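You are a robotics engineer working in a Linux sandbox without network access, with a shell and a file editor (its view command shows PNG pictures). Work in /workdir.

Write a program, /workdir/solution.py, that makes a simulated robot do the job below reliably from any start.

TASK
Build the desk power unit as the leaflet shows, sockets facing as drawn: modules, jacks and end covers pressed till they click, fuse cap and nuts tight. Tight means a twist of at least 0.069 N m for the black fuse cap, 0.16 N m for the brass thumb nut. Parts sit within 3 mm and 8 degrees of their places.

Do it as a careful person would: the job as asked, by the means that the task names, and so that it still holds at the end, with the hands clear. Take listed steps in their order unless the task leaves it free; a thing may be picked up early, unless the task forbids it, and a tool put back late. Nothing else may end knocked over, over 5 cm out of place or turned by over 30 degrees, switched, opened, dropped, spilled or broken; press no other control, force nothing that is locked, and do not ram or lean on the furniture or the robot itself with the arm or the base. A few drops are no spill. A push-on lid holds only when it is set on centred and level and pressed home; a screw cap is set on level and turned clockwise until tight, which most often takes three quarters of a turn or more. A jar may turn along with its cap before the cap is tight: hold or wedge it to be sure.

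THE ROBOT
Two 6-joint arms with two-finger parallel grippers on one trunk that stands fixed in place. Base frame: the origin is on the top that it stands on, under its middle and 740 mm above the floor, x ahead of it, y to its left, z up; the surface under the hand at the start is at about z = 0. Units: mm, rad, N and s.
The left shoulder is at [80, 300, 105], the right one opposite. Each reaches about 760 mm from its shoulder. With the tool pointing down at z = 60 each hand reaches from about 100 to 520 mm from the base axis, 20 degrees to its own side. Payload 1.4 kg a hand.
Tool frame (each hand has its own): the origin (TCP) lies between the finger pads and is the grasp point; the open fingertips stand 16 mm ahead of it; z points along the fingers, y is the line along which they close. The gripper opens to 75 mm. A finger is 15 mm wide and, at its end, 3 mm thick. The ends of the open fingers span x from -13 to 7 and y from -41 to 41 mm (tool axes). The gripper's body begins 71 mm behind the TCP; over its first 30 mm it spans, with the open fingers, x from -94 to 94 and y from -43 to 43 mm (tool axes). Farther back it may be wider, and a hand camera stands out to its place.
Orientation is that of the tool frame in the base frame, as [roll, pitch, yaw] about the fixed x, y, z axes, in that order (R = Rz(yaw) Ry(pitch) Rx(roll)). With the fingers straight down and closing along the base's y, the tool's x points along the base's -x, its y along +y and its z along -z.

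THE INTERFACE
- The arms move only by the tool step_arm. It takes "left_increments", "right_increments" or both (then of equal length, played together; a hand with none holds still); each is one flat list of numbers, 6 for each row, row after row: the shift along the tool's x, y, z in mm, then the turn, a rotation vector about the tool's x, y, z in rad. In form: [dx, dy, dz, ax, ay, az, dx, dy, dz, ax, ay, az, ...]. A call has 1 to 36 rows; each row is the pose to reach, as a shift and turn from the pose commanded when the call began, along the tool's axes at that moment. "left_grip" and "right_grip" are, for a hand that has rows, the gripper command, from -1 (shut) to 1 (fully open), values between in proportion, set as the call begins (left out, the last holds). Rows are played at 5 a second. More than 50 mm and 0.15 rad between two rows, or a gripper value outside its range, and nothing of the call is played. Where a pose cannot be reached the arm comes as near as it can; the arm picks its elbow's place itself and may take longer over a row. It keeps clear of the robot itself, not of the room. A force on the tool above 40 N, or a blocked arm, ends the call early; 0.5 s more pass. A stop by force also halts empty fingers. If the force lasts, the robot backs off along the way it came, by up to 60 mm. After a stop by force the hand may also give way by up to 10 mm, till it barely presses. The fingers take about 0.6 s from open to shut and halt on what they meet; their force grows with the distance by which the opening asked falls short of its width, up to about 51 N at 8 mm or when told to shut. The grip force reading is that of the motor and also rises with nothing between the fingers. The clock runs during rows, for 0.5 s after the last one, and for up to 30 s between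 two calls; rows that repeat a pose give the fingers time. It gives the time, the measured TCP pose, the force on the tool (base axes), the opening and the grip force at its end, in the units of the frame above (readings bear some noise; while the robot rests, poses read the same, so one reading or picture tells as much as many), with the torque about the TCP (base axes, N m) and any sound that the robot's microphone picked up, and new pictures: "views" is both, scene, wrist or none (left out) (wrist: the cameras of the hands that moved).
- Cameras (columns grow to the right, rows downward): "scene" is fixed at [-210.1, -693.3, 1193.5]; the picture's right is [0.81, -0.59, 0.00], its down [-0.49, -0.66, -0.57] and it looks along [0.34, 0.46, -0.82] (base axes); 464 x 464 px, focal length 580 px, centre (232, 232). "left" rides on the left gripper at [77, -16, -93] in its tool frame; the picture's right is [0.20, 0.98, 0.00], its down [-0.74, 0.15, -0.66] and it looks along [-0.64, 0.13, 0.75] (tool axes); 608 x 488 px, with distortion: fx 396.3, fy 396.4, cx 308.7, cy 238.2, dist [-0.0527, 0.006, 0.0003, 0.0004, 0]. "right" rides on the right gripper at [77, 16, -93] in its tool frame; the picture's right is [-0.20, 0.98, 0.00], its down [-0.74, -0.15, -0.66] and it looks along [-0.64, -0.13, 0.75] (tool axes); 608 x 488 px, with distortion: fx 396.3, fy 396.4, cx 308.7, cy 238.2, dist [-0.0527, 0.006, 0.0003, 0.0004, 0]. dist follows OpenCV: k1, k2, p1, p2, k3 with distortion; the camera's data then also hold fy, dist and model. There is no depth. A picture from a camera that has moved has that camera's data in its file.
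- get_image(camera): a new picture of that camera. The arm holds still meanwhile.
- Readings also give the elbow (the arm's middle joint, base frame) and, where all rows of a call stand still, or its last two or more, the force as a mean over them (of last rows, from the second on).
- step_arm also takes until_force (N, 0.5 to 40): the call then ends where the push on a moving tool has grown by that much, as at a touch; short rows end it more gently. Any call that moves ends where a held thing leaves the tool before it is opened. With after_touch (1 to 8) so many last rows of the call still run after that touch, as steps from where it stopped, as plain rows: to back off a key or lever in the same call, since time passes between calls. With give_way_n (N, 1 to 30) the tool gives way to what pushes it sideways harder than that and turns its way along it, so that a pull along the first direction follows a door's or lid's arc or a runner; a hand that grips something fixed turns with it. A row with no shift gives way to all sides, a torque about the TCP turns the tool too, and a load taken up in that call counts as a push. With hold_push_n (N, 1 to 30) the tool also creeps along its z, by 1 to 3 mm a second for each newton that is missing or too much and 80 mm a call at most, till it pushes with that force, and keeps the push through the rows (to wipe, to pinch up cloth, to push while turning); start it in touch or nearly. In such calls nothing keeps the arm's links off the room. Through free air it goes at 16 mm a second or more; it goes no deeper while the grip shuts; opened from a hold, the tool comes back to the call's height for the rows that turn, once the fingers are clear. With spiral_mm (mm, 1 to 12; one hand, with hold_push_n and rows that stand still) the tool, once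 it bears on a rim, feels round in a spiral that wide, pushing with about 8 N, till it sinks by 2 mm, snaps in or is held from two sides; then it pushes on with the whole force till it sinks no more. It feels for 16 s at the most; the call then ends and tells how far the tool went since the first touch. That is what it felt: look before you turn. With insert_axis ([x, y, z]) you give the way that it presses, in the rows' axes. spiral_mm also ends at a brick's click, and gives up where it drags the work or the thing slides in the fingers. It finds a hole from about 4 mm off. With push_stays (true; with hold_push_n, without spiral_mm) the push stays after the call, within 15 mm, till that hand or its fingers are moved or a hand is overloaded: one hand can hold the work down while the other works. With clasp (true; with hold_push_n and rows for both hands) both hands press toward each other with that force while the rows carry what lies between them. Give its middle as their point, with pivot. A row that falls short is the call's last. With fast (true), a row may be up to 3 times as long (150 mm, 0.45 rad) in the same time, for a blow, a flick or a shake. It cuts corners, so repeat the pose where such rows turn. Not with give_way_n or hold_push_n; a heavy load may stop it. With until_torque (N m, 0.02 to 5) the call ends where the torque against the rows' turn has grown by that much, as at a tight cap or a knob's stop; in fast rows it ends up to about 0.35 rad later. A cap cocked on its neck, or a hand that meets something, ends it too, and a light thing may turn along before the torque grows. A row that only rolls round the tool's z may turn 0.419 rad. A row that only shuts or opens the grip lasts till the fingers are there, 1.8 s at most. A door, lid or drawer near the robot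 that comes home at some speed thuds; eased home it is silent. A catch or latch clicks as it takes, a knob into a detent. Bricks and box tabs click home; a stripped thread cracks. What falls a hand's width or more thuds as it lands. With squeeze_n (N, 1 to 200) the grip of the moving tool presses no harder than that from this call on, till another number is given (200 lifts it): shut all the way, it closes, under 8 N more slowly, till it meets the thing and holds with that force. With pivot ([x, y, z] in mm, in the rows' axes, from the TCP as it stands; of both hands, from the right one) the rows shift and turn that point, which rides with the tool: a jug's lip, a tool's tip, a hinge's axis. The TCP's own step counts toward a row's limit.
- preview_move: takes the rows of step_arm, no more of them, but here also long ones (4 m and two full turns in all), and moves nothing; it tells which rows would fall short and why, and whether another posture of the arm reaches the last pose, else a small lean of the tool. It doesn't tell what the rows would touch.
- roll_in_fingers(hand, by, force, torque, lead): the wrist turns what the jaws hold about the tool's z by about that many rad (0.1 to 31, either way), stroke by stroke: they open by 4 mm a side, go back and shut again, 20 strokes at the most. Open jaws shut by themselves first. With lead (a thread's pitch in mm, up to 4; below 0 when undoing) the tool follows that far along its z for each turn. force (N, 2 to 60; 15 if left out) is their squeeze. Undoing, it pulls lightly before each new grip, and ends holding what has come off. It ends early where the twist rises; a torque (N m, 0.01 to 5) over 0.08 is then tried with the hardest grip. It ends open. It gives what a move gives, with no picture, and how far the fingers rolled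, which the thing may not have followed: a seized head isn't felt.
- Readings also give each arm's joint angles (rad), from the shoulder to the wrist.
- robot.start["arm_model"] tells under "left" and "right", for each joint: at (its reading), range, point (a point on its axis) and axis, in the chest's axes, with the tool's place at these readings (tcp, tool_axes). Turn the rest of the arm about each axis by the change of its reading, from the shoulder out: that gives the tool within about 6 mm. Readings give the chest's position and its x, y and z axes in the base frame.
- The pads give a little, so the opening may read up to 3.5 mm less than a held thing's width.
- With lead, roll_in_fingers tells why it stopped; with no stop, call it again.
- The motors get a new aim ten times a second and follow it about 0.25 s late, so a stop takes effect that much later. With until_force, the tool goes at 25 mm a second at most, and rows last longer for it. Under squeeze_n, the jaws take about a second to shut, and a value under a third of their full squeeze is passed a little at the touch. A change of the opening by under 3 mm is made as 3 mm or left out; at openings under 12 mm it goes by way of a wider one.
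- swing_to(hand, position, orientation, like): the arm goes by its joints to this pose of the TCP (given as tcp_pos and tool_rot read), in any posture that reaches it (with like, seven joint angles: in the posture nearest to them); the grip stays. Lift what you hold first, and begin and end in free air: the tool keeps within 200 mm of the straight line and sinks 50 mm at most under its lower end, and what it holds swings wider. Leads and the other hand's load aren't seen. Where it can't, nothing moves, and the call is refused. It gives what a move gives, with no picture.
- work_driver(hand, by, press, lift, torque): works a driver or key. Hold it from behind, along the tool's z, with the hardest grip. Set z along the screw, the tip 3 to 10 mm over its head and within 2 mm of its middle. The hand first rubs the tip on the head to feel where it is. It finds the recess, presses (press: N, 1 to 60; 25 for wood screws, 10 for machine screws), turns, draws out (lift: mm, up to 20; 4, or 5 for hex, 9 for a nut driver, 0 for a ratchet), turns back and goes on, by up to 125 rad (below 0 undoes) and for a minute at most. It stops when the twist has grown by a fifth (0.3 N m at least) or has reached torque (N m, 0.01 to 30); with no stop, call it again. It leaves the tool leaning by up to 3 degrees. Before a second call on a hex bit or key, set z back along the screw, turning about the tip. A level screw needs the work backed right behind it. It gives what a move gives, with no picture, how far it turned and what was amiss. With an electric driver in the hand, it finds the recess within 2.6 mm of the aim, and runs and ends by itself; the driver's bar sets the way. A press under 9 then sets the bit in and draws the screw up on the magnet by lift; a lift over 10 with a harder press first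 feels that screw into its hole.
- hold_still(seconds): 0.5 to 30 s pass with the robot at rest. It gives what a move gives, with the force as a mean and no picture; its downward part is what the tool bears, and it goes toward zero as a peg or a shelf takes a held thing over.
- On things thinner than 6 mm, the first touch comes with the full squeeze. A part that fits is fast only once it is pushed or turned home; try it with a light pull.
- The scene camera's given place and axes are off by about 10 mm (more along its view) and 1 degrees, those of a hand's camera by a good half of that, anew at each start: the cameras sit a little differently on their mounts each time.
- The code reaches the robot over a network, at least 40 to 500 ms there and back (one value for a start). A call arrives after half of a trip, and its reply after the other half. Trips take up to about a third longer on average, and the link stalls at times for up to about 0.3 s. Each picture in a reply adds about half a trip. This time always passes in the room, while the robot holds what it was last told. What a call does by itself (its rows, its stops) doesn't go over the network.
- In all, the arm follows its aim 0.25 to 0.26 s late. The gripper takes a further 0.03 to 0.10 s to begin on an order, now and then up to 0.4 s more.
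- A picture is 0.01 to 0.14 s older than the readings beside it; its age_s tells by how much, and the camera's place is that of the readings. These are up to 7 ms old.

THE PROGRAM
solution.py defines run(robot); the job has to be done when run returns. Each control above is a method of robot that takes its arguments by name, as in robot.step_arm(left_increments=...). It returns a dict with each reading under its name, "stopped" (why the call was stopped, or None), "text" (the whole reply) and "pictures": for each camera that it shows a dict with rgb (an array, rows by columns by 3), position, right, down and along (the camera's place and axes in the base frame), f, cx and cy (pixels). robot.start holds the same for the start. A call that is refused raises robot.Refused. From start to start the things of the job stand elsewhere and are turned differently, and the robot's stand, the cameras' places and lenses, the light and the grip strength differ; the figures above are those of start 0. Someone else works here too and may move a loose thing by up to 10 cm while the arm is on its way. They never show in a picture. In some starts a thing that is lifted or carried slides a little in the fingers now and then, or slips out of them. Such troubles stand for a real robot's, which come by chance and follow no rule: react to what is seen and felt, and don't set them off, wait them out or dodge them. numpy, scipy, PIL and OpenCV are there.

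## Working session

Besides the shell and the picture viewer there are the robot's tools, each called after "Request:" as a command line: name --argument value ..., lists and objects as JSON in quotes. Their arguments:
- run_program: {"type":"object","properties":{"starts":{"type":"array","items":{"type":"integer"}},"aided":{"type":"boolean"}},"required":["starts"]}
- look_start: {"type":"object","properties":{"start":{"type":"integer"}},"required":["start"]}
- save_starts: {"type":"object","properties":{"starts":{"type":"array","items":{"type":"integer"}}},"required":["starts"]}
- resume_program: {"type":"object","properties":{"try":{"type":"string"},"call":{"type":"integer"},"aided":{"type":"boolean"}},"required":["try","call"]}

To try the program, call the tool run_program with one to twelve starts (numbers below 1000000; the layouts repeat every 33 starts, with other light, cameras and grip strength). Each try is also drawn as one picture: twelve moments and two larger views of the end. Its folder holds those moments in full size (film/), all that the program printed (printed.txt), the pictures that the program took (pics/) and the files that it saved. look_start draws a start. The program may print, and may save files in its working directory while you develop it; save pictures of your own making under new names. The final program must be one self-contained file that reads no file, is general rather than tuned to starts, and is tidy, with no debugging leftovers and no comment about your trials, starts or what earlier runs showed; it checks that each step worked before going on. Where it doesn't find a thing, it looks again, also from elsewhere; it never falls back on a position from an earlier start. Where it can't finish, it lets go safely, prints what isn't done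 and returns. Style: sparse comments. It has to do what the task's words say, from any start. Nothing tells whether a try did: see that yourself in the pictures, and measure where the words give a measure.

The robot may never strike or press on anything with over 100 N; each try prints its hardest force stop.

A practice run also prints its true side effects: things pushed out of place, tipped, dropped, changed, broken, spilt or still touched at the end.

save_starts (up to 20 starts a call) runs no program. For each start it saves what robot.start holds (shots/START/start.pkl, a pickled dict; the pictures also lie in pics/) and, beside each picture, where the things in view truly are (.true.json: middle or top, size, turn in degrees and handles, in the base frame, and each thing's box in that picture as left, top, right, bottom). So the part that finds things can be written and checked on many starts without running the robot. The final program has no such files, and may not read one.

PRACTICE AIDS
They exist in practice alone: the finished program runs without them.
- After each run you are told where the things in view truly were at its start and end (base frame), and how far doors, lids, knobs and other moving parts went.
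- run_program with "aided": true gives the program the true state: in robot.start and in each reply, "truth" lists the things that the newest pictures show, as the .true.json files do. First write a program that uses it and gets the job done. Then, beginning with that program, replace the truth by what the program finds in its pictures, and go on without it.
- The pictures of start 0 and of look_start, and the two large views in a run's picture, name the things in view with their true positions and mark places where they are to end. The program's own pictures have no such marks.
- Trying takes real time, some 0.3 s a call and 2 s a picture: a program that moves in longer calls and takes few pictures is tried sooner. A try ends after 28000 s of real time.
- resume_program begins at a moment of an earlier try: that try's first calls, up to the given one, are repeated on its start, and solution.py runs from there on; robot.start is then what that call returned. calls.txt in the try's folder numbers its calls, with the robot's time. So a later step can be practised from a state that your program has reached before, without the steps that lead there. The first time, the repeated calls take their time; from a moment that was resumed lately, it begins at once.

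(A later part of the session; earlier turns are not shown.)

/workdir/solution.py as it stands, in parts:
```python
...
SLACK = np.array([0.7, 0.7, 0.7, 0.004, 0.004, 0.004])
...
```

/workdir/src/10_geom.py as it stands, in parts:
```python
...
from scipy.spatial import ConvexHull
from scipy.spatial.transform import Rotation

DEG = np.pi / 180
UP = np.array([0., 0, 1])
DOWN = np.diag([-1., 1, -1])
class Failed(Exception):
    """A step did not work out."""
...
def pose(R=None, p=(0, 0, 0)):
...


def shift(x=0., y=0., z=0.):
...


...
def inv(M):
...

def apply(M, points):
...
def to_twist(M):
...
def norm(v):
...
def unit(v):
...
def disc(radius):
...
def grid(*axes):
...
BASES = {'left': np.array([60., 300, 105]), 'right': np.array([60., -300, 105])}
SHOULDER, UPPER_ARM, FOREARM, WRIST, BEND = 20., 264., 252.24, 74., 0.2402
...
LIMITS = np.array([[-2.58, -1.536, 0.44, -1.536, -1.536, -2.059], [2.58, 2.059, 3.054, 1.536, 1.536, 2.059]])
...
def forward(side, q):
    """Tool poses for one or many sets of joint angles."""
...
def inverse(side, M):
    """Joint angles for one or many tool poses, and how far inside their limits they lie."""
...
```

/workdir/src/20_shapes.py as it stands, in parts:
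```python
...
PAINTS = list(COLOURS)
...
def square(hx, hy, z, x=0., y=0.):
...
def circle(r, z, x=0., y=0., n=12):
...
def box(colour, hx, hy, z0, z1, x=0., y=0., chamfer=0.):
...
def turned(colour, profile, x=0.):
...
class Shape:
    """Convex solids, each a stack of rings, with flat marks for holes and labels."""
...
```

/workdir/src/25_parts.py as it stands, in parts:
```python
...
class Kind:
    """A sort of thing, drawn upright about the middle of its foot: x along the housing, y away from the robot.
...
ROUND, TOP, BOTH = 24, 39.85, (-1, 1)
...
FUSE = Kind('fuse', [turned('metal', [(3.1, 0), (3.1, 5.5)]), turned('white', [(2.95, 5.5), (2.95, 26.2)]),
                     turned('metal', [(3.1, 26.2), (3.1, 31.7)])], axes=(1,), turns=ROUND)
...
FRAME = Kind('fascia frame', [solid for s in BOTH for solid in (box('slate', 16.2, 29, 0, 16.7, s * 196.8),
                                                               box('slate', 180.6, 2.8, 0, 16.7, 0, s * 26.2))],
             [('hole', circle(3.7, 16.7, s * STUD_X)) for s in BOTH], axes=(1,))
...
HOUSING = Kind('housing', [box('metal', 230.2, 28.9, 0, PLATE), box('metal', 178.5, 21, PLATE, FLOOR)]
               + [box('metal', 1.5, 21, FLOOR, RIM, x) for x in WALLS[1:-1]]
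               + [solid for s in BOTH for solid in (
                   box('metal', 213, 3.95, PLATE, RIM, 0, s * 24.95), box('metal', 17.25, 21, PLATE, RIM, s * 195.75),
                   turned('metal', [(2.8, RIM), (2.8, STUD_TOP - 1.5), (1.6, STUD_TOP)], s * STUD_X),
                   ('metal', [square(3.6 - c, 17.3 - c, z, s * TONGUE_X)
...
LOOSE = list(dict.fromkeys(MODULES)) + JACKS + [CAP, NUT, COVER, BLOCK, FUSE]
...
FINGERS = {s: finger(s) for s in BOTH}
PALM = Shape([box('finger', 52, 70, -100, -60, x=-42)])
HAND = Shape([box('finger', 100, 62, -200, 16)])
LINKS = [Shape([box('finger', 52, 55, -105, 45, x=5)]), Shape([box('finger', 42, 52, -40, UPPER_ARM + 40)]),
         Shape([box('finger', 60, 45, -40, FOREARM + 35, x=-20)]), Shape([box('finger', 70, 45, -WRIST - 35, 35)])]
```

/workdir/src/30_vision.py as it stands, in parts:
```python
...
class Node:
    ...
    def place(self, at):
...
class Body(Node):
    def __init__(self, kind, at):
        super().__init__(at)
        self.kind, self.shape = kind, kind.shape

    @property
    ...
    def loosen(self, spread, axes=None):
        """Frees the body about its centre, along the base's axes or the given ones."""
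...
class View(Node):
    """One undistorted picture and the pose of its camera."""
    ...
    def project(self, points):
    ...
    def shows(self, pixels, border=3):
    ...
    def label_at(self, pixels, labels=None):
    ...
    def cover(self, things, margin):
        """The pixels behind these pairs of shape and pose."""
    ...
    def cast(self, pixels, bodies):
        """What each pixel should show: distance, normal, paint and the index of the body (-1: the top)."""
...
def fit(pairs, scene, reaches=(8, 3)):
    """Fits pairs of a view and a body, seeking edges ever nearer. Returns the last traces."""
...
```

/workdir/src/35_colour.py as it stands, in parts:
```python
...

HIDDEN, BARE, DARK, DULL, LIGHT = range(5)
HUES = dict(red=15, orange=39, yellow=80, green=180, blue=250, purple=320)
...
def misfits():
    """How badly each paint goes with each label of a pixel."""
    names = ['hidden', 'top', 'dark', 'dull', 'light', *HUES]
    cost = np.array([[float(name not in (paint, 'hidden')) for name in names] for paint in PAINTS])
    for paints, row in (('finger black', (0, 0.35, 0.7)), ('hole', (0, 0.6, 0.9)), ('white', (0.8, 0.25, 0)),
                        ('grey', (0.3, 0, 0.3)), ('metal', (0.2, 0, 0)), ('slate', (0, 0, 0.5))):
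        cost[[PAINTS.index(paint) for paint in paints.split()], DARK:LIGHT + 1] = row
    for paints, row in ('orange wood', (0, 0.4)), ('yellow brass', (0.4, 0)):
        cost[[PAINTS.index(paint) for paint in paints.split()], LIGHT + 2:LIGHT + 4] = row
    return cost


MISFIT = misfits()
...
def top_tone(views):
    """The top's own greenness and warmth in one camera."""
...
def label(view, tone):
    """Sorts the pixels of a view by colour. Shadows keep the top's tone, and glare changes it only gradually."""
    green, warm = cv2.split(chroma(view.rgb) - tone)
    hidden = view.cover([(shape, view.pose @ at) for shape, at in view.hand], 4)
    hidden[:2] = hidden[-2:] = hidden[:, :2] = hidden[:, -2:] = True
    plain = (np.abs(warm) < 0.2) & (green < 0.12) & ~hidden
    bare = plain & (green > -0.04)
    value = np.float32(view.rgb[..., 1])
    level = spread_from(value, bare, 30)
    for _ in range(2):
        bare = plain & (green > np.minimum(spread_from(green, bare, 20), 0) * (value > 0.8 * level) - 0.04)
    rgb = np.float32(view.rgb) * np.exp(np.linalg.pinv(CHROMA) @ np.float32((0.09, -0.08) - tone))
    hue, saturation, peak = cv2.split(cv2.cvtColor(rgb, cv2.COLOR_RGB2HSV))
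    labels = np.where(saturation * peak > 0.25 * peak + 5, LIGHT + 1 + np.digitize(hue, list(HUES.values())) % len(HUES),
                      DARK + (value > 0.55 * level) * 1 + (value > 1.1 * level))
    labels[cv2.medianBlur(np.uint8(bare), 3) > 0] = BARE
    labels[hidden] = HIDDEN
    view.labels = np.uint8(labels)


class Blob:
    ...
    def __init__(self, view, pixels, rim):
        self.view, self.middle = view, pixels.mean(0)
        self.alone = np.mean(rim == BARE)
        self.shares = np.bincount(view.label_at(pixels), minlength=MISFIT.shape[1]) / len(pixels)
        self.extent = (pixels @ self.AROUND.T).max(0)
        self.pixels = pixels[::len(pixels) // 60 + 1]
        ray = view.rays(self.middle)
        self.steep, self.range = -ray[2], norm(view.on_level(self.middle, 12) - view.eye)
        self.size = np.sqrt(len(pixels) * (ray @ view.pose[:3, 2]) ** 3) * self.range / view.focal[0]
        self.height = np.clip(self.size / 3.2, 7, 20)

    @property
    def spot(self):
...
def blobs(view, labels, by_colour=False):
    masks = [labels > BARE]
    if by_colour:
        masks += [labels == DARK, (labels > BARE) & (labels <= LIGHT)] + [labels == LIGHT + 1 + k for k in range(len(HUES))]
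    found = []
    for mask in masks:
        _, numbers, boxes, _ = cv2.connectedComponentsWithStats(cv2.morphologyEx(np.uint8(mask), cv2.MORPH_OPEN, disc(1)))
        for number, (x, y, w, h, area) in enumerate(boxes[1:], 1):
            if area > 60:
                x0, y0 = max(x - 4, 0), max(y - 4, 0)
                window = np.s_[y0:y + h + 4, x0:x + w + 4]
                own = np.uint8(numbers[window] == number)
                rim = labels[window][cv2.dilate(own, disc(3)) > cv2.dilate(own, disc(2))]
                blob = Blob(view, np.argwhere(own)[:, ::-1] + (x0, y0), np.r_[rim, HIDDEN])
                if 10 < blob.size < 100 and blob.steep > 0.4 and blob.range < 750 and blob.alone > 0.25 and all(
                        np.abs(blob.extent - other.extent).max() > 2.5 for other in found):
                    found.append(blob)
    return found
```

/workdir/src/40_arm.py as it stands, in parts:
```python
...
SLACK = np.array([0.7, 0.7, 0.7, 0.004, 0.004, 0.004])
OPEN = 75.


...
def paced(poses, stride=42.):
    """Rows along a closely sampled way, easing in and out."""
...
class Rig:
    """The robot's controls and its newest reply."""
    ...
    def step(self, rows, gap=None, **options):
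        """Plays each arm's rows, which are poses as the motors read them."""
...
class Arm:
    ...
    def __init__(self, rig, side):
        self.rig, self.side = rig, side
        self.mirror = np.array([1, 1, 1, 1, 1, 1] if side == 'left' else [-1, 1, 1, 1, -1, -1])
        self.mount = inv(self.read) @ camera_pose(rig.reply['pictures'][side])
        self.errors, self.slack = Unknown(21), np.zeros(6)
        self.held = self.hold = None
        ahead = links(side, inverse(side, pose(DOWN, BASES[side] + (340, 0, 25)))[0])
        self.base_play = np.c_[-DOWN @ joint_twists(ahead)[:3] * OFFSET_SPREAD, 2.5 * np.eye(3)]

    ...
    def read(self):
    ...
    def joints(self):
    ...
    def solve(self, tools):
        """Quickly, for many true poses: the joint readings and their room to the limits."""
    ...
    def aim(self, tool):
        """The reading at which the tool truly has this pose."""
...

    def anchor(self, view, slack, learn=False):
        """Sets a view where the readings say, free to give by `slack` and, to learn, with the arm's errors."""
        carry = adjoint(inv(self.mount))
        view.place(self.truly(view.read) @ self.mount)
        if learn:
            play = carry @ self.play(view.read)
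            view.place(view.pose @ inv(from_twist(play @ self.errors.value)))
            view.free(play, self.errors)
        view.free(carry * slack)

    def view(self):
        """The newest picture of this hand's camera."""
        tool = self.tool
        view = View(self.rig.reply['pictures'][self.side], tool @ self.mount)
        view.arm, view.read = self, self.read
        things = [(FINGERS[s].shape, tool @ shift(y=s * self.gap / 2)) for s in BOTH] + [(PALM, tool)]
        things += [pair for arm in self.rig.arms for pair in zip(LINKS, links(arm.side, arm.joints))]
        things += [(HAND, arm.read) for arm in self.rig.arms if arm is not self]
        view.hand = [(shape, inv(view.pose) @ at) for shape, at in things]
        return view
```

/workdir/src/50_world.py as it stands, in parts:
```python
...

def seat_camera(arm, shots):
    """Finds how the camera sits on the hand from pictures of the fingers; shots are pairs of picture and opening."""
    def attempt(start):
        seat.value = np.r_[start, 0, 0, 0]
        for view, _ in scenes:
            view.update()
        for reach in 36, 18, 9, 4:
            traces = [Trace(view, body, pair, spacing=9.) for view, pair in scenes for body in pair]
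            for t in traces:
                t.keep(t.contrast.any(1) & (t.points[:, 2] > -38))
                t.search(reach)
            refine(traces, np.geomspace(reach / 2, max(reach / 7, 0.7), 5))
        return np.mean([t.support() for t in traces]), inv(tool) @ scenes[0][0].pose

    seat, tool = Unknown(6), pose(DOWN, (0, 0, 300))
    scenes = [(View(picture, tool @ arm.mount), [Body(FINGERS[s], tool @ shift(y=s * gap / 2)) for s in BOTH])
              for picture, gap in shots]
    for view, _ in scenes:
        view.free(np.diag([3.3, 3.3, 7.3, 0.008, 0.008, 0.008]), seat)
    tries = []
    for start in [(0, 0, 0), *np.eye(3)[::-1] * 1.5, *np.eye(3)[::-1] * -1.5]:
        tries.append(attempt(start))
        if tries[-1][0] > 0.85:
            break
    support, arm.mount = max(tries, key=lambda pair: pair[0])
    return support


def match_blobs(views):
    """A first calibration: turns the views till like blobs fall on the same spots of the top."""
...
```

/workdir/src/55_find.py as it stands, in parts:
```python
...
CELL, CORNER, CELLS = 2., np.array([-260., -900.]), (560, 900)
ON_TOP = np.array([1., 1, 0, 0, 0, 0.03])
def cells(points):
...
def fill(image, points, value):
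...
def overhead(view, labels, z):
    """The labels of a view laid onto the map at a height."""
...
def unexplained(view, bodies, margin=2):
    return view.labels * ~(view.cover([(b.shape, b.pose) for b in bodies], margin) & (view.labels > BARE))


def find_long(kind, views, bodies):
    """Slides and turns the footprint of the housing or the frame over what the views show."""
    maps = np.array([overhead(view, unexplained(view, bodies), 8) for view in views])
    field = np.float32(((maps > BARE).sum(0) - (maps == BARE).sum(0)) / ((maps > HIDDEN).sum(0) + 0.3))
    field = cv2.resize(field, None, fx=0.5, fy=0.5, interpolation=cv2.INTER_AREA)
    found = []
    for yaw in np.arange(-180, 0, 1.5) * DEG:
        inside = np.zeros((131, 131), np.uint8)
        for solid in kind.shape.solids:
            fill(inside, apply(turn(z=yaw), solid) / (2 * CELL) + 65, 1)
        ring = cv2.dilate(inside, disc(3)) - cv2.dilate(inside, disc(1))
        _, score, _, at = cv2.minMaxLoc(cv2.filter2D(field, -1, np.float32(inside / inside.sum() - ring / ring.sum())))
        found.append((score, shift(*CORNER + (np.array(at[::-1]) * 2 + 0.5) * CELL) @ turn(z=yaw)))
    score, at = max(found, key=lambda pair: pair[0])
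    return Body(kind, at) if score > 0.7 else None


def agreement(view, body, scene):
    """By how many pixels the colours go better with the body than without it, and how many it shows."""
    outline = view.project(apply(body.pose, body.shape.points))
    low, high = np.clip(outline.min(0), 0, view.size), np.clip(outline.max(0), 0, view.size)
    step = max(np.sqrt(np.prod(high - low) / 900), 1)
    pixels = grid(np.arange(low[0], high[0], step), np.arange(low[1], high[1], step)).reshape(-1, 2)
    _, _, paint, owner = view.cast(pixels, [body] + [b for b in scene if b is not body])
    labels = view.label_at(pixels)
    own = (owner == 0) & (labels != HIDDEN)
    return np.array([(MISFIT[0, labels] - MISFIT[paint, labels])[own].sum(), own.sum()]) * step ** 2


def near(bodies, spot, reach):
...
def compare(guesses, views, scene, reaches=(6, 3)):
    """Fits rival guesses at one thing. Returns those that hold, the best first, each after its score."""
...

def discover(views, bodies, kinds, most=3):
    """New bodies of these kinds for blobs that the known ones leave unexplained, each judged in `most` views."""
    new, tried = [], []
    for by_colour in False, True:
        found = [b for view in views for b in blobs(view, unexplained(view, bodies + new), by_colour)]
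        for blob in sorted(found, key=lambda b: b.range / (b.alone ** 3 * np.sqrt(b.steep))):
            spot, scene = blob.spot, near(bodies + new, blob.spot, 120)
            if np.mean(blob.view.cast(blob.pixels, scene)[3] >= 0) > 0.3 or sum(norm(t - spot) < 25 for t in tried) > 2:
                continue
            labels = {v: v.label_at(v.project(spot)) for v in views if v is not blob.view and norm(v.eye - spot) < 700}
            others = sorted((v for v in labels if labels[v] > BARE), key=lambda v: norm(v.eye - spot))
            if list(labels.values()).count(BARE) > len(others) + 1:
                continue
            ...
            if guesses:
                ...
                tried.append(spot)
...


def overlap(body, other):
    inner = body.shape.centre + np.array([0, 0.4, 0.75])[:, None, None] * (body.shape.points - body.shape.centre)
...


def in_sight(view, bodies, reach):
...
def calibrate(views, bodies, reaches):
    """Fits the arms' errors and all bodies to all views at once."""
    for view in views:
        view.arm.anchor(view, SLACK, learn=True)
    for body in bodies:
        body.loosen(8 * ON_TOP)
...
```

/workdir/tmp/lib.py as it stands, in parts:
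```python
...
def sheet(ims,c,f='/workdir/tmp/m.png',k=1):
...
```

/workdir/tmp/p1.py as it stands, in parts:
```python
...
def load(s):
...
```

View /workdir/tmp/m.png

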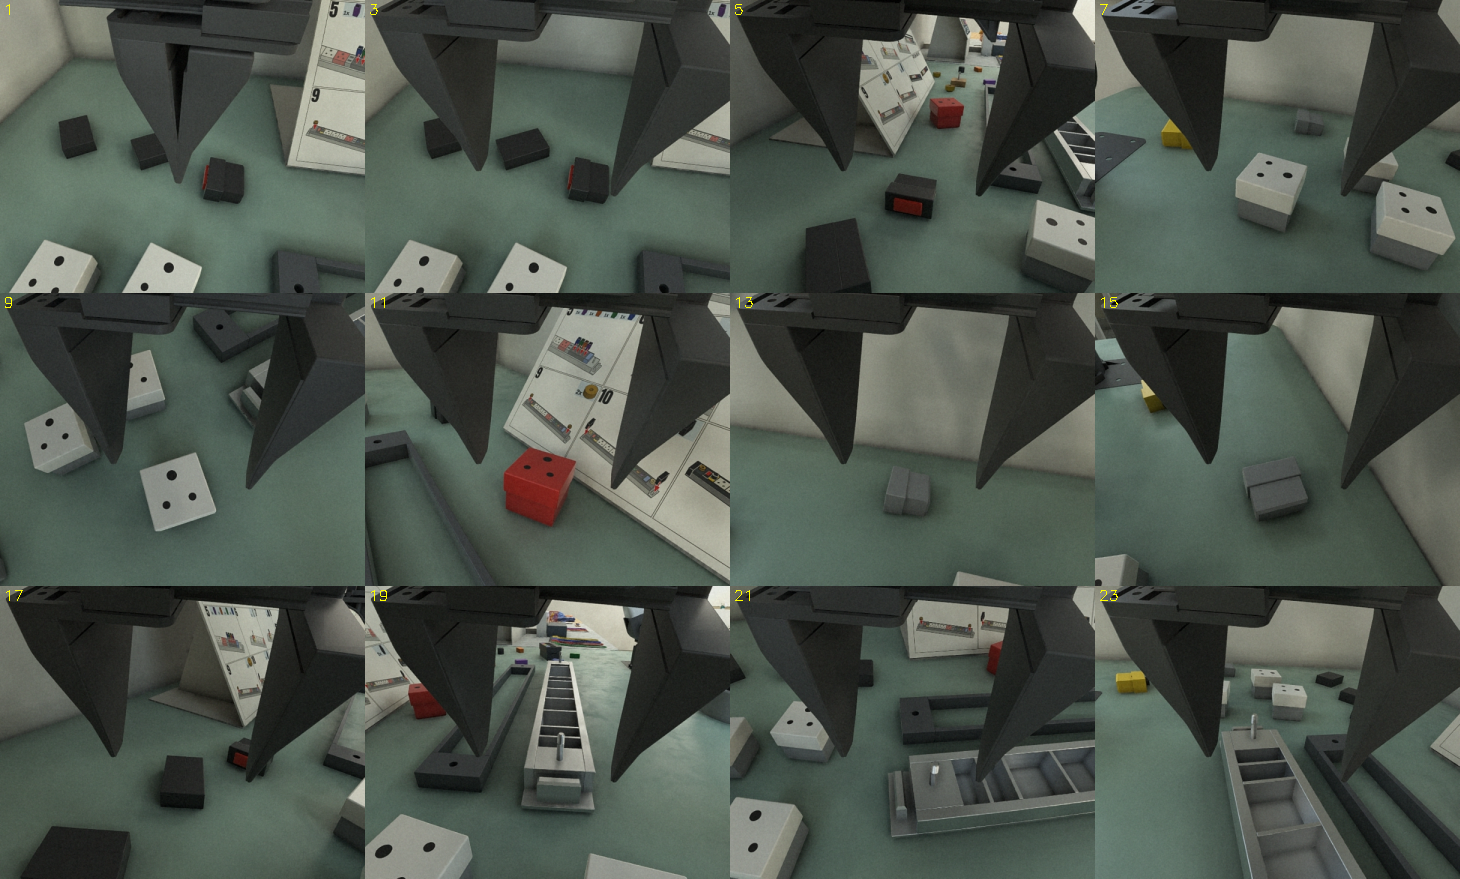

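```bash
cd /workdir
cat > tmp/p5.py <<'E'
__name__='x'
exec(open('tmp/p1.py').read())
ims=[]
for s in (0,9,13):
    rig,V=load(s)
    for v in V:v.arm.anchor(v,SLACK,True)
    match_blobs(V)
    for v in V:v.place(v.pose)
    B=[]
    for k in(HOUSING,FRAME):B.append(find_long(k,V,B))
    B+=discover(V,B,LOOSE[:-1],1);calibrate(V,B,(12,6,3))
    vs=sorted([v for v in V if v.shows(v.project((0,0,30)),20)],key=lambda v:norm(v.eye))[:2]+[v for v in V if v.shows(v.project((60,300,30)),20)][:1]
    for v in vs:
        im=v.rgb[...,::-1].copy()
        for z in(0,25,50,75,100):
          for c,r in(((0,0),50),((60,300),40)):
            cv2.polylines(im,[np.int32(v.project(circle(r,z,*c,n=30)))],True,(0,255,255),1)
        ims.append(im[::-1,::-1])
sheet(ims,3,k=.75)
E
OMP_NUM_THREADS=1 python tmp/p5.py; python - <<'E'
import pickle,numpy as np
for s in range(33):
    r=pickle.load(open(f'/workdir/shots/{s}/start.pkl','rb'))
    if abs(r['left_tcp_pos'][0]-398)>5 or abs(r['right_tcp_pos'][0]-398)>5 or s<2: print(s,r['left_tcp_pos'],r['right_tcp_pos'],np.round(r['pictures']['scene']['position']))
print(r.keys())
E
```

```text
0 [397.4, 297.9, 131.5] [398.8, -298.1, 130.9] [-210. -693. 1194.]
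1 [398.7, 297.5, 132.4] [399.4, -298.6, 130.3] [-118. -359.  985.]
7 [397.0, 298.1, 132.5] [186.4, -528.8, 130.9] [ -404. -1233.  1369.]
11 [203.8, 519.7, 130.7] [398.4, -297.9, 131.0] [-241. -947. 1390.]
16 [158.4, 540.0, 132.6] [398.8, -298.2, 130.8] [   6. -704.  793.]
20 [227.4, 504.0, 133.8] [398.7, -298.2, 130.6] [ -70. -812. 1102.]
dict_keys(['stopped', 'text', 'time_s', 'left_tcp_pos', 'left_tool_rot', 'left_wrist_force', 'left_moment', 'left_finger_gap', 'left_gripper_force', 'left_joint angles', 'left_elbow', 'right_tcp_pos', 'right_tool_rot', 'right_wrist_force', 'right_moment', 'right_finger_gap', 'right_gripper_force', 'right_joint angles', 'right_elbow', 'chest position', 'chest axes', 'pictures', 'arm_model'])
```

View /workdir/tmp/m.png

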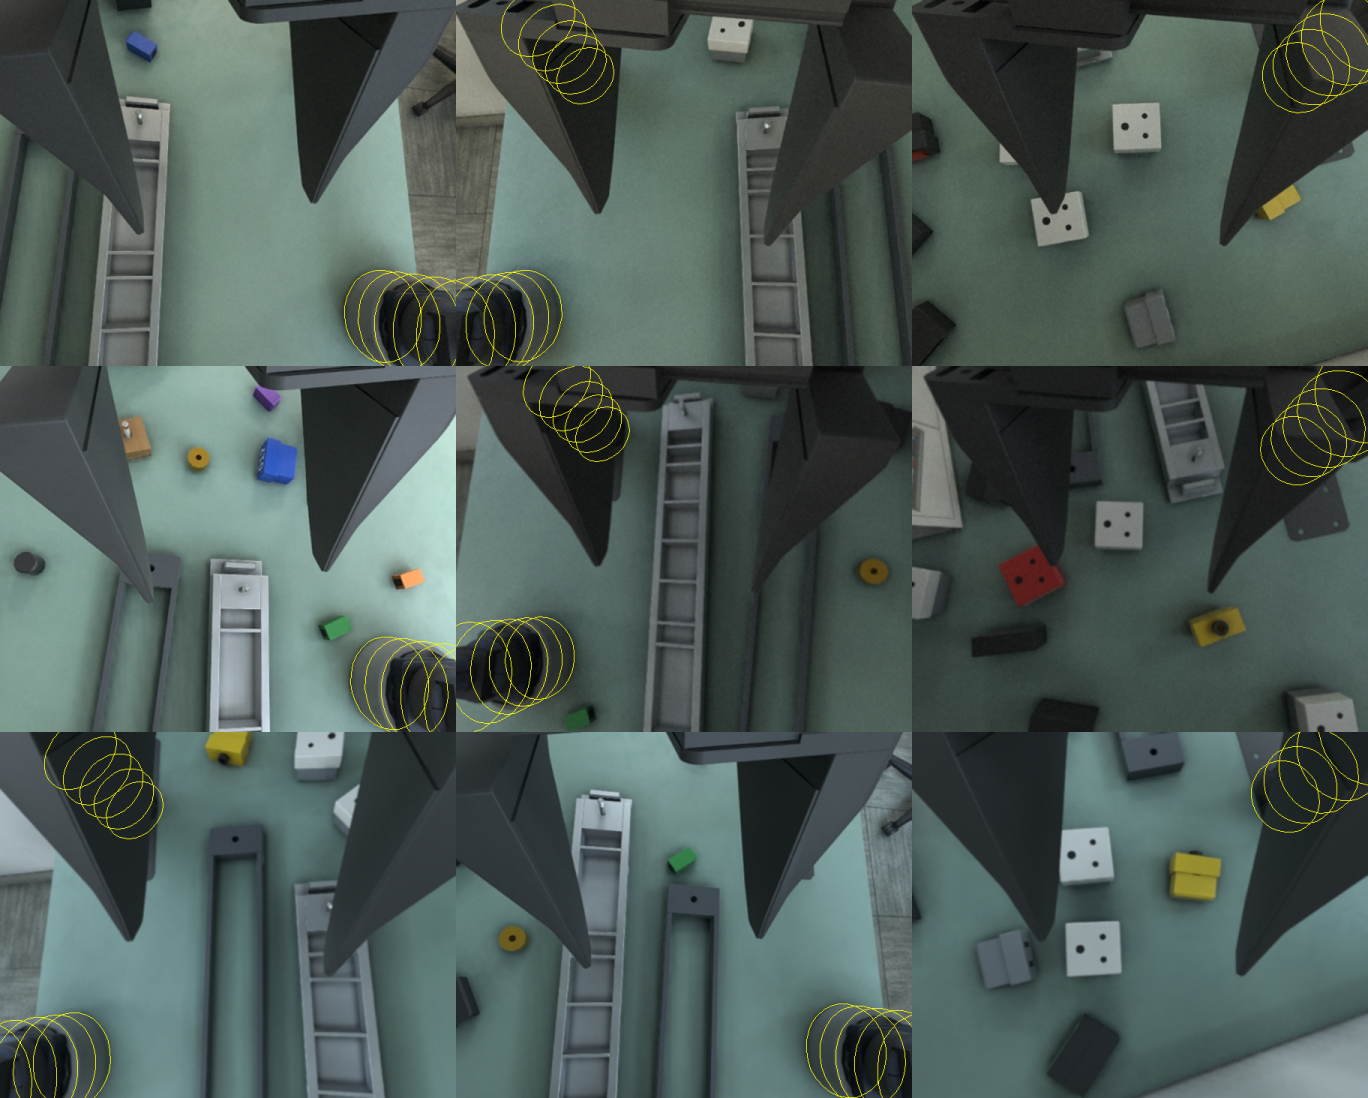

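```bash
cd /workdir && git init -q 2>/dev/null; python - <<'E'
import re
def sub(f,a,b,n=1):
    s=open(f).read(); assert s.count(a)>=1,(f,a); open(f,'w').write(s.replace(a,b) if n==0 else s.replace(a,b,n))
f='src/35_colour.py'
sub(f,"HIDDEN, BARE, DARK, DULL, LIGHT = range(5)","HIDDEN, BARE, SHADE, DARK, DULL, LIGHT = range(6)")
sub(f,"names = ['hidden', 'top', 'dark',","names = ['hidden', 'top', 'shade', 'dark',")
sub(f,"""    return cost

""","""    cost[[PAINTS.index(paint) for paint in 'top black hole slate grey metal'.split()], SHADE] = 0
    return cost

""")
sub(f,"    labels[cv2.medianBlur(np.uint8(bare), 3) > 0] = BARE\n","    labels = np.where(cv2.medianBlur(np.uint8(bare), 3), BARE + (value < 0.75 * level) + (value < 0.47 * level), labels)\n")
sub(f,"self.alone = np.mean(rim == BARE)","self.alone = np.isin(rim, (BARE, SHADE)).mean()")
sub(f,"masks = [labels > BARE]","masks = [labels > SHADE]")
sub(f,"(labels > BARE) & (labels <= LIGHT)","(labels > SHADE) & (labels <= LIGHT)")
sub(f,"        self.height = np.clip(self.size / 3.2, 7, 20)\n","        self.height = np.clip(self.size / 3.2, 7, 20)\n        self.merit = self.alone ** 3 * np.sqrt(max(self.steep, 0)) / self.range\n")
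sub('src/30_vision.py',"        self.kind, self.shape = kind, kind.shape\n","        self.kind, self.shape, self.merit = kind, kind.shape, 0.\n")
f='src/55_find.py'
sub(f,"(view.labels > BARE))","(view.labels > SHADE))")
sub(f,"((maps > BARE).sum(0) - (maps == BARE).sum(0))","((maps > SHADE).sum(0) - np.isin(maps, (BARE, SHADE)).sum(0))")
sub(f,"own = (owner == 0) & (labels != HIDDEN)","own = (owner == 0) & (MISFIT[0, labels] + MISFIT[paint, labels] > 0)")
s=open(f).read()
i=s.index('def discover');j=s.index('def overlap')
s=s[:i]+'''def likely(blob, kinds):
    guesses = sorted((guess for kind in kinds for guess in blob.guesses(kind)), key=lambda pair: pair[0])
    return [body for misfit, body in guesses[:20] if misfit < min(1.5 * guesses[0][0] + 0.8, 6)]


def discover(fresh, views, bodies, kinds, allowed, most=3):
    """New bodies for the blobs that the known ones leave unexplained in the fresh views, each judged in `most` views."""
    new, tried = [], []
    for by_colour, alone in (False, 0.85), (True, 0.6), (True, 0.25):
        found = [b for view in fresh for b in blobs(view, unexplained(view, bodies + new), by_colour)]
        for blob in sorted((b for b in found if b.alone > alone and allowed(b.spot)), key=lambda b: -b.merit):
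            spot, scene = blob.spot, near(bodies + new, blob.spot, 120)
            if np.mean(blob.view.cast(blob.pixels, scene)[3] >= 0) > 0.3 or sum(norm(t - spot) < 25 for t in tried) > 2:
                continue
            labels = {v: v.label_at(v.project(spot)) for v in views if v is not blob.view and norm(v.eye - spot) < 700}
            others = sorted((v for v in labels if labels[v] > SHADE), key=lambda v: norm(v.eye - spot))
            guesses = likely(blob, kinds) if list(labels.values()).count(BARE) <= len(others) + 1 else []
            if guesses:
                tried.append(spot)
                for _, body in compare(guesses, [blob.view] + others[:most - 1], scene):
                    if not any(overlap(body, other) for other in scene):
                        body.merit = blob.merit
                        new.append(body)
                        break
    return new


'''+s[j:]
open(f,'w').write(s)
open('src/25_parts.py','a').write('')
sub('src/25_parts.py',"Shape([box('finger', 70, 45, -WRIST - 35, 35)])]\n","""Shape([box('finger', 70, 45, -WRIST - 35, 35)])]
STAND = Kind('stand', [turned('finger', [(47, 0), (47, 90)]), box('finger', 120, 22, 90, 700, x=-100)]
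             + [box('finger', *size, x, y) for x, y, _ in BASES.values() for size in ((37, 101, 0, 4), (38, 42, 4, 150))])
""")
f='src/40_arm.py'
sub(f,"        things += [(HAND, arm.read) for arm in self.rig.arms if arm is not self]\n","        things += [(HAND, arm.read) for arm in self.rig.arms if arm is not self] + [(STAND.shape, np.eye(4))]\n")
sub(f,"OPEN = 75.\n",'''OPEN, TIP, SPARE = 75., 15., 6.


def hand_spheres():
    """Spheres that cover the hand: centre, radius and the side to which they move as the fingers open."""
    rows = []
    for s, z in itertools.product(BOTH, (TIP, 10, 4, -4, -13, -24, -36, -49, -62)):
        back, thick = -4.3 - 0.87 * (16 - z), np.interp(z, (-46, -13, 16), (21, 6.5, 3))
        rows += [(x, s * y, z, 0.03 * (TIP - z), s)
                 for x in np.linspace(back, 7, int((22 - back) / 11)) for y in (0, thick + SPARE)]
    rows += [(x, y, -84, 17, 0) for x in range(-80, 1, 20) for y in range(-48, 49, 24)]
    rows += [(85, y, -103, 21, 0) for y in (-20, 0, 20)] + [(x, 0, -122, 22, 0) for x in (25, 55)]
    return np.array(rows + [(-44, 0, z, 44, 0) for z in (-125, -165)])


SPHERES = hand_spheres()
''')
sub(f,"        self.held = self.hold = None\n","        self.held = self.hold = self.tone = self.blind = None\n")
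sub(f,"        self.mirror = np.array([1, 1, 1, 1, 1, 1] if side == 'left' else [-1, 1, 1, 1, -1, -1])\n","")
sub(f,"    def anchor(self",'''    def raised(self, tool, height):
        """The pose that much higher, leaning outward as far as the arm's reach demands."""
        across = unit(np.cross(tool[:3, 3] - BASES[self.side], UP))
        leans = Rotation.from_rotvec(np.outer(np.arange(0, 50, 2) * DEG, across)).as_matrix()
        tools = np.array([pose(lean @ tool[:3, :3], tool[:3, 3] + UP * max(height, 0)) for lean in leans])
        return tools[np.argmax(np.minimum(self.solve(tools)[1], 0.02))]

    def spheres(self, q, width):
        """Centres and radii of spheres over the hand and the links, for many joint readings."""
        tools = self.tools(q)
        hand = SPHERES[:, :3] @ tools[:, :3, :3].transpose(0, 2, 1) + tools[:, None, :3, 3]
        hand += SPHERES[:, 4:] * (tools[:, :3, 1] * np.reshape(width, (-1, 1)) / 2)[:, None]
        out = np.c_[np.cos(q[:, 0]), np.sin(q[:, 0]), np.zeros(len(q))][:, None]
        upper, fore = (out * np.sin(a)[:, None, None] + UP * np.cos(a)[:, None, None]
                       for a in (q[:, 1], q[:, 1] + q[:, 2] - BEND))
        arm = (BASES[self.side] + SHOULDER * out + UPPER_ARM * upper * np.c_[[0.5, 0.75, 1, 1, 1, 1, 1]]
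               + FOREARM * fore * np.c_[[0, 0, 0, 0.25, 0.5, 0.75, 1]])
        return np.concatenate([hand, arm], 1), np.r_[SPHERES[:, 3], [48] * 7]

    def anchor(self''')
E
cat > src/60_world.py <<'E'
# ---------------------------------------------------------------- the top and what is on it

ROOMY = 12.
LOOK_SLACK = np.array([2, 2, 2, 0.01, 0.01, 0.01])
SPOTS = grid(np.arange(-60, 720, 20), np.arange(-760, 761, 20), [0]).reshape(-1, 3)
SPOTS = SPOTS[np.min([norm((SPOTS - base)[:, :2]) for base in BASES.values()], 0) < 650]


def at_cells(image, points):
    row, column = np.moveaxis(np.clip(cells(points) + 0.5, 0, np.array(CELLS) - 1).astype(int), -1, 0)
    return image[row, column]


def sharpness(offsets):
    """How well a camera sees spots of the top that lie this way from it."""
    distance = norm(offsets)
    return np.clip((560 - distance) / 240, 0, 1) * np.clip((-offsets[..., 2] / distance - 0.45) / 0.3, 0, 1)


class World:
    """The free part of the top, the things lying on it and those that are built in."""

    def __init__(self):
        self.loose, self.built, self.stand = [], [], Body(STAND, np.eye(4))
        self.votes, self.seen = np.zeros(CELLS, np.float32), np.zeros(len(SPOTS))
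        self.chart([])

    @property
    def bodies(self):
        return self.built + self.loose

    def lying(self, kind):
        return [b for b in self.loose if b.kind is kind]

    def short_of(self, kind):
        return kind.count - sum(b.kind is kind for b in self.bodies)

    def chart(self, views):
        """Adds views to the map. Whatever lies beyond the top's edge or hides it counts as a wall."""
        for view in views:
            labels = overhead(view, unexplained(view, self.bodies, 4), 0)
            self.votes += (labels == BARE) + 0.4 * (labels == SHADE) - 0.5 * (labels > SHADE)
        top = cv2.morphologyEx(np.uint8(self.votes > 0.3), cv2.MORPH_OPEN, disc(3))
        for body in self.bodies:
            fill(top, cells(apply(body.pose, body.shape.points)), 1)
        fill(top, cells(square(345, 385, 0, x=85)), 1)
        parts = cv2.connectedComponents(cv2.morphologyEx(top, cv2.MORPH_CLOSE, disc(18)))[1]
        top = np.uint8(ndimage.binary_fill_holes(parts == at_cells(parts, np.zeros(3))))
        self.inside = CELL * (cv2.distanceTransform(top, cv2.DIST_L2, 5) - cv2.distanceTransform(1 - top, cv2.DIST_L2, 5))

    def on_top(self, spot):
        return spot[0] > -80 and at_cells(self.inside, spot) > -15

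    def note(self, view):
        self.seen += sharpness(SPOTS - view.eye) * (view.label_at(view.project(SPOTS), cv2.erode(view.labels, disc(12))) > 0)

    def distance(self, points, bodies, limit):
        """How far each point is from the boxes round these bodies' solids."""
        distance = np.full(len(points), float(limit))
        for body in bodies:
            corners = apply(body.pose, body.shape.points)
            close = np.flatnonzero(np.abs(points[:, 1] - corners[:, 1].mean()) < body.shape.radius + limit)
            close = close[((points[close] > corners.min(0) - limit) & (points[close] < corners.max(0) + limit)).all(1)]
            local = apply(inv(body.pose), points[close])
            for solid in body.shape.solids if len(close) else ():
                beyond = np.maximum(solid.min(0) - local, local - solid.max(0))
                distance[close] = np.minimum(distance[close], norm(np.maximum(beyond, 0)) + np.minimum(beyond.max(1), 0))
        return distance

    def room(self, arm, q, width, ignore=()):
        """For many joint readings, the arm's distance from things; that from walls is scaled down, as sills stand out."""
        points, radii = arm.spheres(q, width)
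        if arm.held and arm.held not in ignore:
            tools, shape = arm.tools(q) @ arm.hold, arm.held.shape
            load = grid(*[np.linspace(a, b, int((b - a) / 25) + 2) for a, b in zip(shape.low, shape.high)]).reshape(-1, 3)
            points = np.concatenate([points, load @ tools[:, :3, :3].transpose(0, 2, 1) + tools[:, None, :3, 3]], 1)
            radii = np.r_[radii, np.zeros(len(load))]
        room = (at_cells(self.inside, points) - radii) * np.interp(points[..., 2], (180, 250), (0.6, 0.15))
        for bodies, chosen in (([b for b in self.bodies if b not in ignore], points[..., 2] - radii < 70 + ROOMY),
                               ([self.stand], (points[..., 0] < 160) & (radii < 45))):
            distance = self.distance(points[chosen], bodies, 44 + ROOMY) - np.broadcast_to(radii, room.shape)[chosen]
            room[chosen] = np.minimum(room[chosen], distance)
        other = next(a for a in arm.rig.arms if a is not arm)
        theirs, sizes = other.spheres(other.joints[None], other.gap)
        own, their = ((r > 20) | (np.arange(len(r)) % 9 == 0) for r in (radii, sizes))
        apart = cdist(points[:, own].reshape(-1, 3), theirs[0, their]) - sizes[their]
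        return np.minimum(room.min(1), 0.3 * (apart.min(1).reshape(len(q), -1) - radii[own] - 20).min(1))

    def locate(self, view):
        """Corrects a view, and with it the hand's pose, by the known things in it."""
        bodies = in_sight(view, self.bodies, 330)
        view.arm.anchor(view, LOOK_SLACK)
        for body in bodies:
            if body in self.loose:
                body.loosen(ON_TOP)
        traces = fit([(view, body) for body in bodies], self.bodies, (12, 6, 3))
        view.arm.slack = view.arm.slack + LOOK_SLACK * view.terms[0][0].value
        for node in bodies + [view]:
            node.place(node.pose)
        return traces

    def revise(self, views):
        """Forgets what the last of these views shows to be gone or shows much better, and takes in what is new."""
        view, sharper = views[-1], []
        whole = [blob for blob in blobs(view, view.labels) if blob.alone > 0.85]
        for body in in_sight(view, [b for b in self.loose if b.kind is not FUSE], 450):
            gain, area = agreement(view, body, self.bodies)
            if area > 150 and gain < 0.25 * area and view.label_at(view.project(body.centre)) != HIDDEN:
                self.loose.remove(body)
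            elif body.kind is not FRAME and any(
                    blob.merit > 1.4 * body.merit and np.mean(view.cast(blob.pixels, [body])[3] == 0) > 0.15 for blob in whole):
                self.loose.remove(body)
                sharper.append(body)
        self.loose += discover([view], views, self.bodies, [k for k in LOOSE if k is not FUSE], self.on_top)
        self.loose += [b for b in sharper if not any(overlap(b, other) or overlap(other, b) for other in self.loose)]


E
cat > src/65_moves.py <<'E'
# ---------------------------------------------------------------- moving and looking

CRUISE = 85.


class Mover:
    """Takes the hands about without touching anything, and keeps the world up to date from their pictures."""

    def __init__(self, robot):
        self.rig, self.world, self.dice = Rig(robot), World(), np.random.default_rng(0)

    def play(self, arm, rows, gap=None, views=None, **options):
        for first in range(0, len(rows), 36):
            if views and first + 36 >= len(rows):
                options['views'] = views
            reply = self.rig.step({arm: rows[first:first + 36]}, gap, **options)
            if reply['stopped']:
                raise Failed(f'the {arm.side} arm was stopped: {reply["stopped"]}')

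    def wait(self, arm, rows=1, gap=None, **options):
        self.play(arm, [arm.read] * rows, gap, **options)

    def lowest(self, arm, q):
        points, radii = arm.spheres(q, arm.gap)
        low = (points[..., 2] - radii).min(1)
        if arm.held:
            loads = arm.tools(q) @ arm.hold
            low = np.minimum(low, (loads[:, 2, :3] @ arm.held.shape.points.T).min(1) + loads[:, 2, 3])
        return low

    def way(self, arm, goal):
        """Joint readings from here to the goal: up, across and down."""
        ends = np.array([arm.joints, goal])
        up, down = (arm.solve(arm.raised(tool, CRUISE - low))[0] for tool, low in zip(arm.tools(ends), self.lowest(arm, ends)))
        need = min(self.world.room(arm, np.array([up, down]), arm.gap).min() - 0.5, ROOMY)
        for count in 0, 24, 72:
            vias = (up + down) / 2 + np.r_[np.zeros((1, 6)), self.dice.normal(
                (0, -0.35, 0.25, 0.1, 0, 0), (0.3, 0.3, 0.35, 0.3, 0.3, 0.6), (count, 6))]
            ways = [np.r_[np.linspace(up, via, 13), np.linspace(via, down, 13)] for via in np.clip(vias, *LIMITS + [[0.03], [-0.03]])]
            room = np.array([min(self.world.room(arm, way, arm.gap).min(), self.lowest(arm, way).min() - 55) for way in ways])
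            if room.max() >= need:
                break
        best = np.argmin([np.abs(np.diff(way, axis=0)).max(1).sum() for way in ways] + np.maximum(need - room, 0))
        if room[best] < min(need, 2):
            raise Failed(f'the {arm.side} arm has no free way')
        return np.r_[np.linspace(ends[0], up, 4), ways[best], np.linspace(down, goal, 4)]

    def travel(self, arm, tool, gap=None, views=None):
        arm.slack = np.zeros(6)
        goal = arm.aim(tool)
        rows = paced(forward(arm.side, self.way(arm, inverse(arm.side, goal)[0])))
        self.play(arm, rows + rows[-1:], gap, views)
        if norm(to_twist(inv(arm.read) @ goal) * (1, 1, 1, 100, 100, 100)) > 14:
            raise Failed(f'the {arm.side} hand fell short')

    def park(self, arm):
        tool = pose(DOWN, BASES[arm.side] + (200, 0, 15))
        if norm((arm.tool - tool)[:3, 3]) > 30:
            self.travel(arm, tool)

    def picture(self, arm):
        if arm.side not in self.rig.reply['pictures']:
            self.wait(arm, views='wrist')
        view = arm.view()
        if arm.tone is not None:
            label(view, arm.tone)
        return view

    def outlooks(self, arm, spots, weights):
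        """Free poses from which the hand sees these spots well, the best first, each after its worth."""
        q = self.dice.uniform((-2, -0.8, 0.9, 0.5, -1.1, -1.95), (2, 0.9, 2.4, 1.48, 1.1, 1.95), (5000, 6))
        eyes = arm.tools(q) @ arm.mount
        good = np.flatnonzero((eyes[:, 2, 2] < -0.72) & (np.abs(eyes[:, 2, 3] - 300) < 90))
        good = good[self.lowest(arm, q[good]) > CRUISE]
        good = good[self.world.room(arm, q[good], OPEN) > 5][:300]
        worth = []
        for eye in eyes[good]:
            arm.blind.place(eye)
            worth.append(weights @ (sharpness(spots - eye[:3, 3]) * arm.blind.label_at(arm.blind.project(spots))))
        worth = worth / (1 + 0.08 * np.abs(q[good] - arm.joints).max(1))
        return [(worth[i], arm, arm.tools(q[good[i]])) for i in np.argsort(-worth)[:4]]

    def scout(self, weights, arms):
        """Takes the picture that shows most of the weighted spots."""
        wanted = weights > 0.02 * weights.max()
        choices = [choice for arm in arms for choice in self.outlooks(arm, SPOTS[wanted], weights[wanted])]
        for _, arm, tool in sorted(choices, key=lambda choice: -choice[0]):
            try:
                self.travel(arm, tool, OPEN, 'wrist')
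                return self.picture(arm)
            except Failed as trouble:
                print('looking from elsewhere:', trouble)
        raise Failed('no place to look from')

    def get_bearings(self):
        """Looks round from above the near part of the top, and learns the cameras' seats and the arms' errors."""
        rig, world, views = self.rig, self.world, []
        shots = {arm: [(rig.reply['pictures'][arm.side], arm.gap)] for arm in rig.arms}
        for gap in 0, OPEN / 2:
            rig.step({arm: [arm.read] * 4 for arm in rig.arms}, gap, views='wrist')
            for arm in rig.arms:
                shots[arm].append((rig.reply['pictures'][arm.side], arm.gap))
        for arm in rig.arms:
            arm.blind = View(shots[arm][0][0], arm.mount)
            fingers = [(FINGERS[s].shape, shift(y=s * OPEN / 2)) for s in BOTH] + [(PALM, np.eye(4))]
            arm.blind.labels = np.pad(~arm.blind.cover(fingers, 14)[14:-14, 14:-14], 14)
            self.park(arm)
        for arm in rig.arms:
            own, before = [], world.seen.copy()
            for _ in range(7):
                weights = 0.35 ** (world.seen - 0.7 * before) * np.interp(at_cells(world.inside, SPOTS), (-250, 0), (0.1, 1))
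                own.append(self.scout(weights * (SPOTS[:, 0] > 60), [arm]))
                own[-1].labels = np.uint8(arm.blind.labels)
                world.note(own[-1])
                shots[arm] = (shots[arm] + [(rig.reply['pictures'][arm.side], arm.gap)])[:5]
            self.park(arm)
            seat_camera(arm, shots[arm], own)
            arm.tone = top_tone(own)
            for view in own:
                label(view, arm.tone)
                arm.anchor(view, SLACK, learn=True)
            views += own
        match_blobs(views)
        for view in views:
            view.place(view.pose)
        world.built = [b for b in [find_long(HOUSING, views, [])] if b]
        frame = [b for b in [find_long(FRAME, views, world.built)] if b]
        for most, reaches in (1, (12, 6, 3)), (3, (6, 3)):
            world.chart(views)
            world.loose = frame + discover(views, views, world.built + frame, LOOSE[:-1], world.on_top, most)
            calibrate(views, world.bodies, reaches)
            world.votes[:] = 0
        world.chart(views)
        return views

    def survey(self):
        world, views = self.world, self.get_bearings()
        for _ in range(16):
            weights = 0.2 ** world.seen * np.interp(at_cells(world.inside, SPOTS), (-120, 0), (0, 1))
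            doubts = [b for b in world.loose if b.kind is not FRAME and (b.merit < 1 / 520 or world.short_of(b.kind) < 0)]
            for body in world.loose:
                close = norm(SPOTS - body.centre)
                weights += 3 * 0.1 ** world.seen * (close < 130) + (body in doubts) * 10 * 0.5 ** world.seen * (close < 45)
            if not any(world.short_of(kind) for kind in LOOSE[:-1]) and (weights > 1.5).sum() < 12:
                break
            views.append(self.scout(weights, self.rig.arms))
            world.locate(views[-1])
            world.chart(views[-1:])
            world.revise(views)
            world.note(views[-1])
        calibrate(views, world.bodies, (6, 3))
        world.votes[:] = 0
        world.chart(views)
        return views


E
python - <<'E'
def sub(f,a,b,n=1):
    s=open(f).read(); assert s.count(a)>=1,(f,a); open(f,'w').write(s.replace(a,b) if n==0 else s.replace(a,b,n))
sub('/workdir/src/10_geom.py',"from scipy.spatial.transform","from scipy.spatial.distance import cdist\nfrom scipy.spatial.transform")
f='/workdir/src/50_world.py'
sub(f,"def seat_camera(arm, shots):","def seat_camera(arm, shots, views):")
sub(f,"""    support, arm.mount = max(tries, key=lambda pair: pair[0])
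    return support
""","""    mount = max(tries, key=lambda pair: pair[0])[1]
    for view in views:
        view.hand = [(shape, inv(mount) @ arm.mount @ at) for shape, at in view.hand]
    arm.mount = mount
""")
sub('/workdir/src/55_find.py',"        view.arm.anchor(view, SLACK, learn=True)\n","        view.arm.slack = np.zeros(6)\n        view.arm.anchor(view, SLACK, learn=True)\n")
E
mv src/50_world.py src/50_calib.py
cat > tmp/sub.py <<'E'
def sub(f,a,b,n=1):
    import glob
    f=glob.glob(f'/workdir/src/{f}*.py')[0]
    s=open(f).read(); assert s.count(a)>=1,(f,a); open(f,'w').write(s.replace(a,b) if n==0 else s.replace(a,b,n))
def cut(f,a,b,new):
    import glob
    f=glob.glob(f'/workdir/src/{f}*.py')[0]
    s=open(f).read(); i=s.index(a); j=s.index(b,i+1) if b else len(s); open(f,'w').write(s[:i]+new+s[j:])
E
cat runs/008_start0/calls.txt | head; cat runs/008_start0/pics/003_left.json; python -c "
import pickle
L=pickle.load(open('/workdir/runs/008_start7/log.pkl','rb'))
for r in L:
    if r['stopped']: print(r['text']);print(r['stopped']);break
print(L[3].keys())"
```

```text
1 1.8 s step_arm
2 3.6 s step_arm
3 9.0 s step_arm
4 11.6 s step_arm
5 14.0 s step_arm
6 16.4 s step_arm
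7 22.3 s step_arm
8 24.5 s step_arm
9 30.5 s step_arm
10 32.9 s step_arm
{"position": [369.1, 239.1, 398.3], "right": [0.7623, -0.6471, -0.0138], "down": [-0.6289, -0.7353, -0.2528], "along": [0.1534, 0.2013, -0.9675], "f": 396.3, "cx": 308.7, "cy": 238.2, "fy": 396.4, "dist": [-0.0527, 0.006, 0.0003, 0.0004, 0], "model": "radial", "age_s": 0.05}time_s: 22.1
left_tcp_pos: [156.4, 207.8, 132.8]
left_tool_rot: [-3.077, -0.049, 3.042]
left_wrist_force: [7.1, -1.3, 1.7]
left_moment: [-0.01, 0.02, 0.02]
left_finger_gap: 74.9
left_gripper_force: 0.0
left_joint angles: [0.527, -0.377, 0.0, 2.11, 1.428, 1.492, 0.429]
left_elbow: [-7.2, 338.9, 350.0]
right_tcp_pos: [211.8, -95.2, 282.3]
right_tool_rot: [2.697, -0.347, 2.137]
right_wrist_force: [0.3, 1.1, 0.2]
right_moment: [0.01, -0.01, -0.04]
right_finger_gap: 74.9
right_gripper_force: 0.1
right_joint angles: [0.557, -0.41, 0.0, 1.691, 1.391, 1.255, 1.719]
right_elbow: [-12.0, -345.0, 346.9]
left joints allow a turn about the tool's z of: [2.793, -1.396]
right joints allow a turn about the tool's z of: [0.175, -4.189]
the left forearm leant on something, up to 254 N
chest position: [0.1, 0.1, 105.0]
chest axes: [[1.0, 0.0, 0.0], [0.0, 1.0, 0.0001], [0.0, -0.0001, 1.0]]
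hardest press of base, trunk or arm so far: 252 N
stops so far: 1
stopped in row 19 (left hand): the arm was blocked (forearm on something outside); the commanded pose is now the measured one
stopped in row 19 (left hand): the arm was blocked (forearm on something outside); the commanded pose is now the measured one
dict_keys(['stopped', 'text', 'time_s', 'left_tcp_pos', 'left_tool_rot', 'left_wrist_force', 'left_moment', 'left_finger_gap', 'left_gripper_force', 'left_joint angles', 'left_elbow', 'right_tcp_pos', 'right_tool_rot', 'right_wrist_force', 'right_moment', 'right_finger_gap', 'right_gripper_force', 'right_joint angles', 'right_elbow', "left joints allow a turn about the tool's z of", "right joints allow a turn about the tool's z of", 'chest position', 'chest axes', 'pictures'])
```

```bash
cd /workdir && python tmp/mos.py tmp/m.png 3 1.1 0 shots/{7,14,18,19}/pics/000_scene.png runs/008_start7/film/0{5,7}*.png
```

```text
(no output)
```

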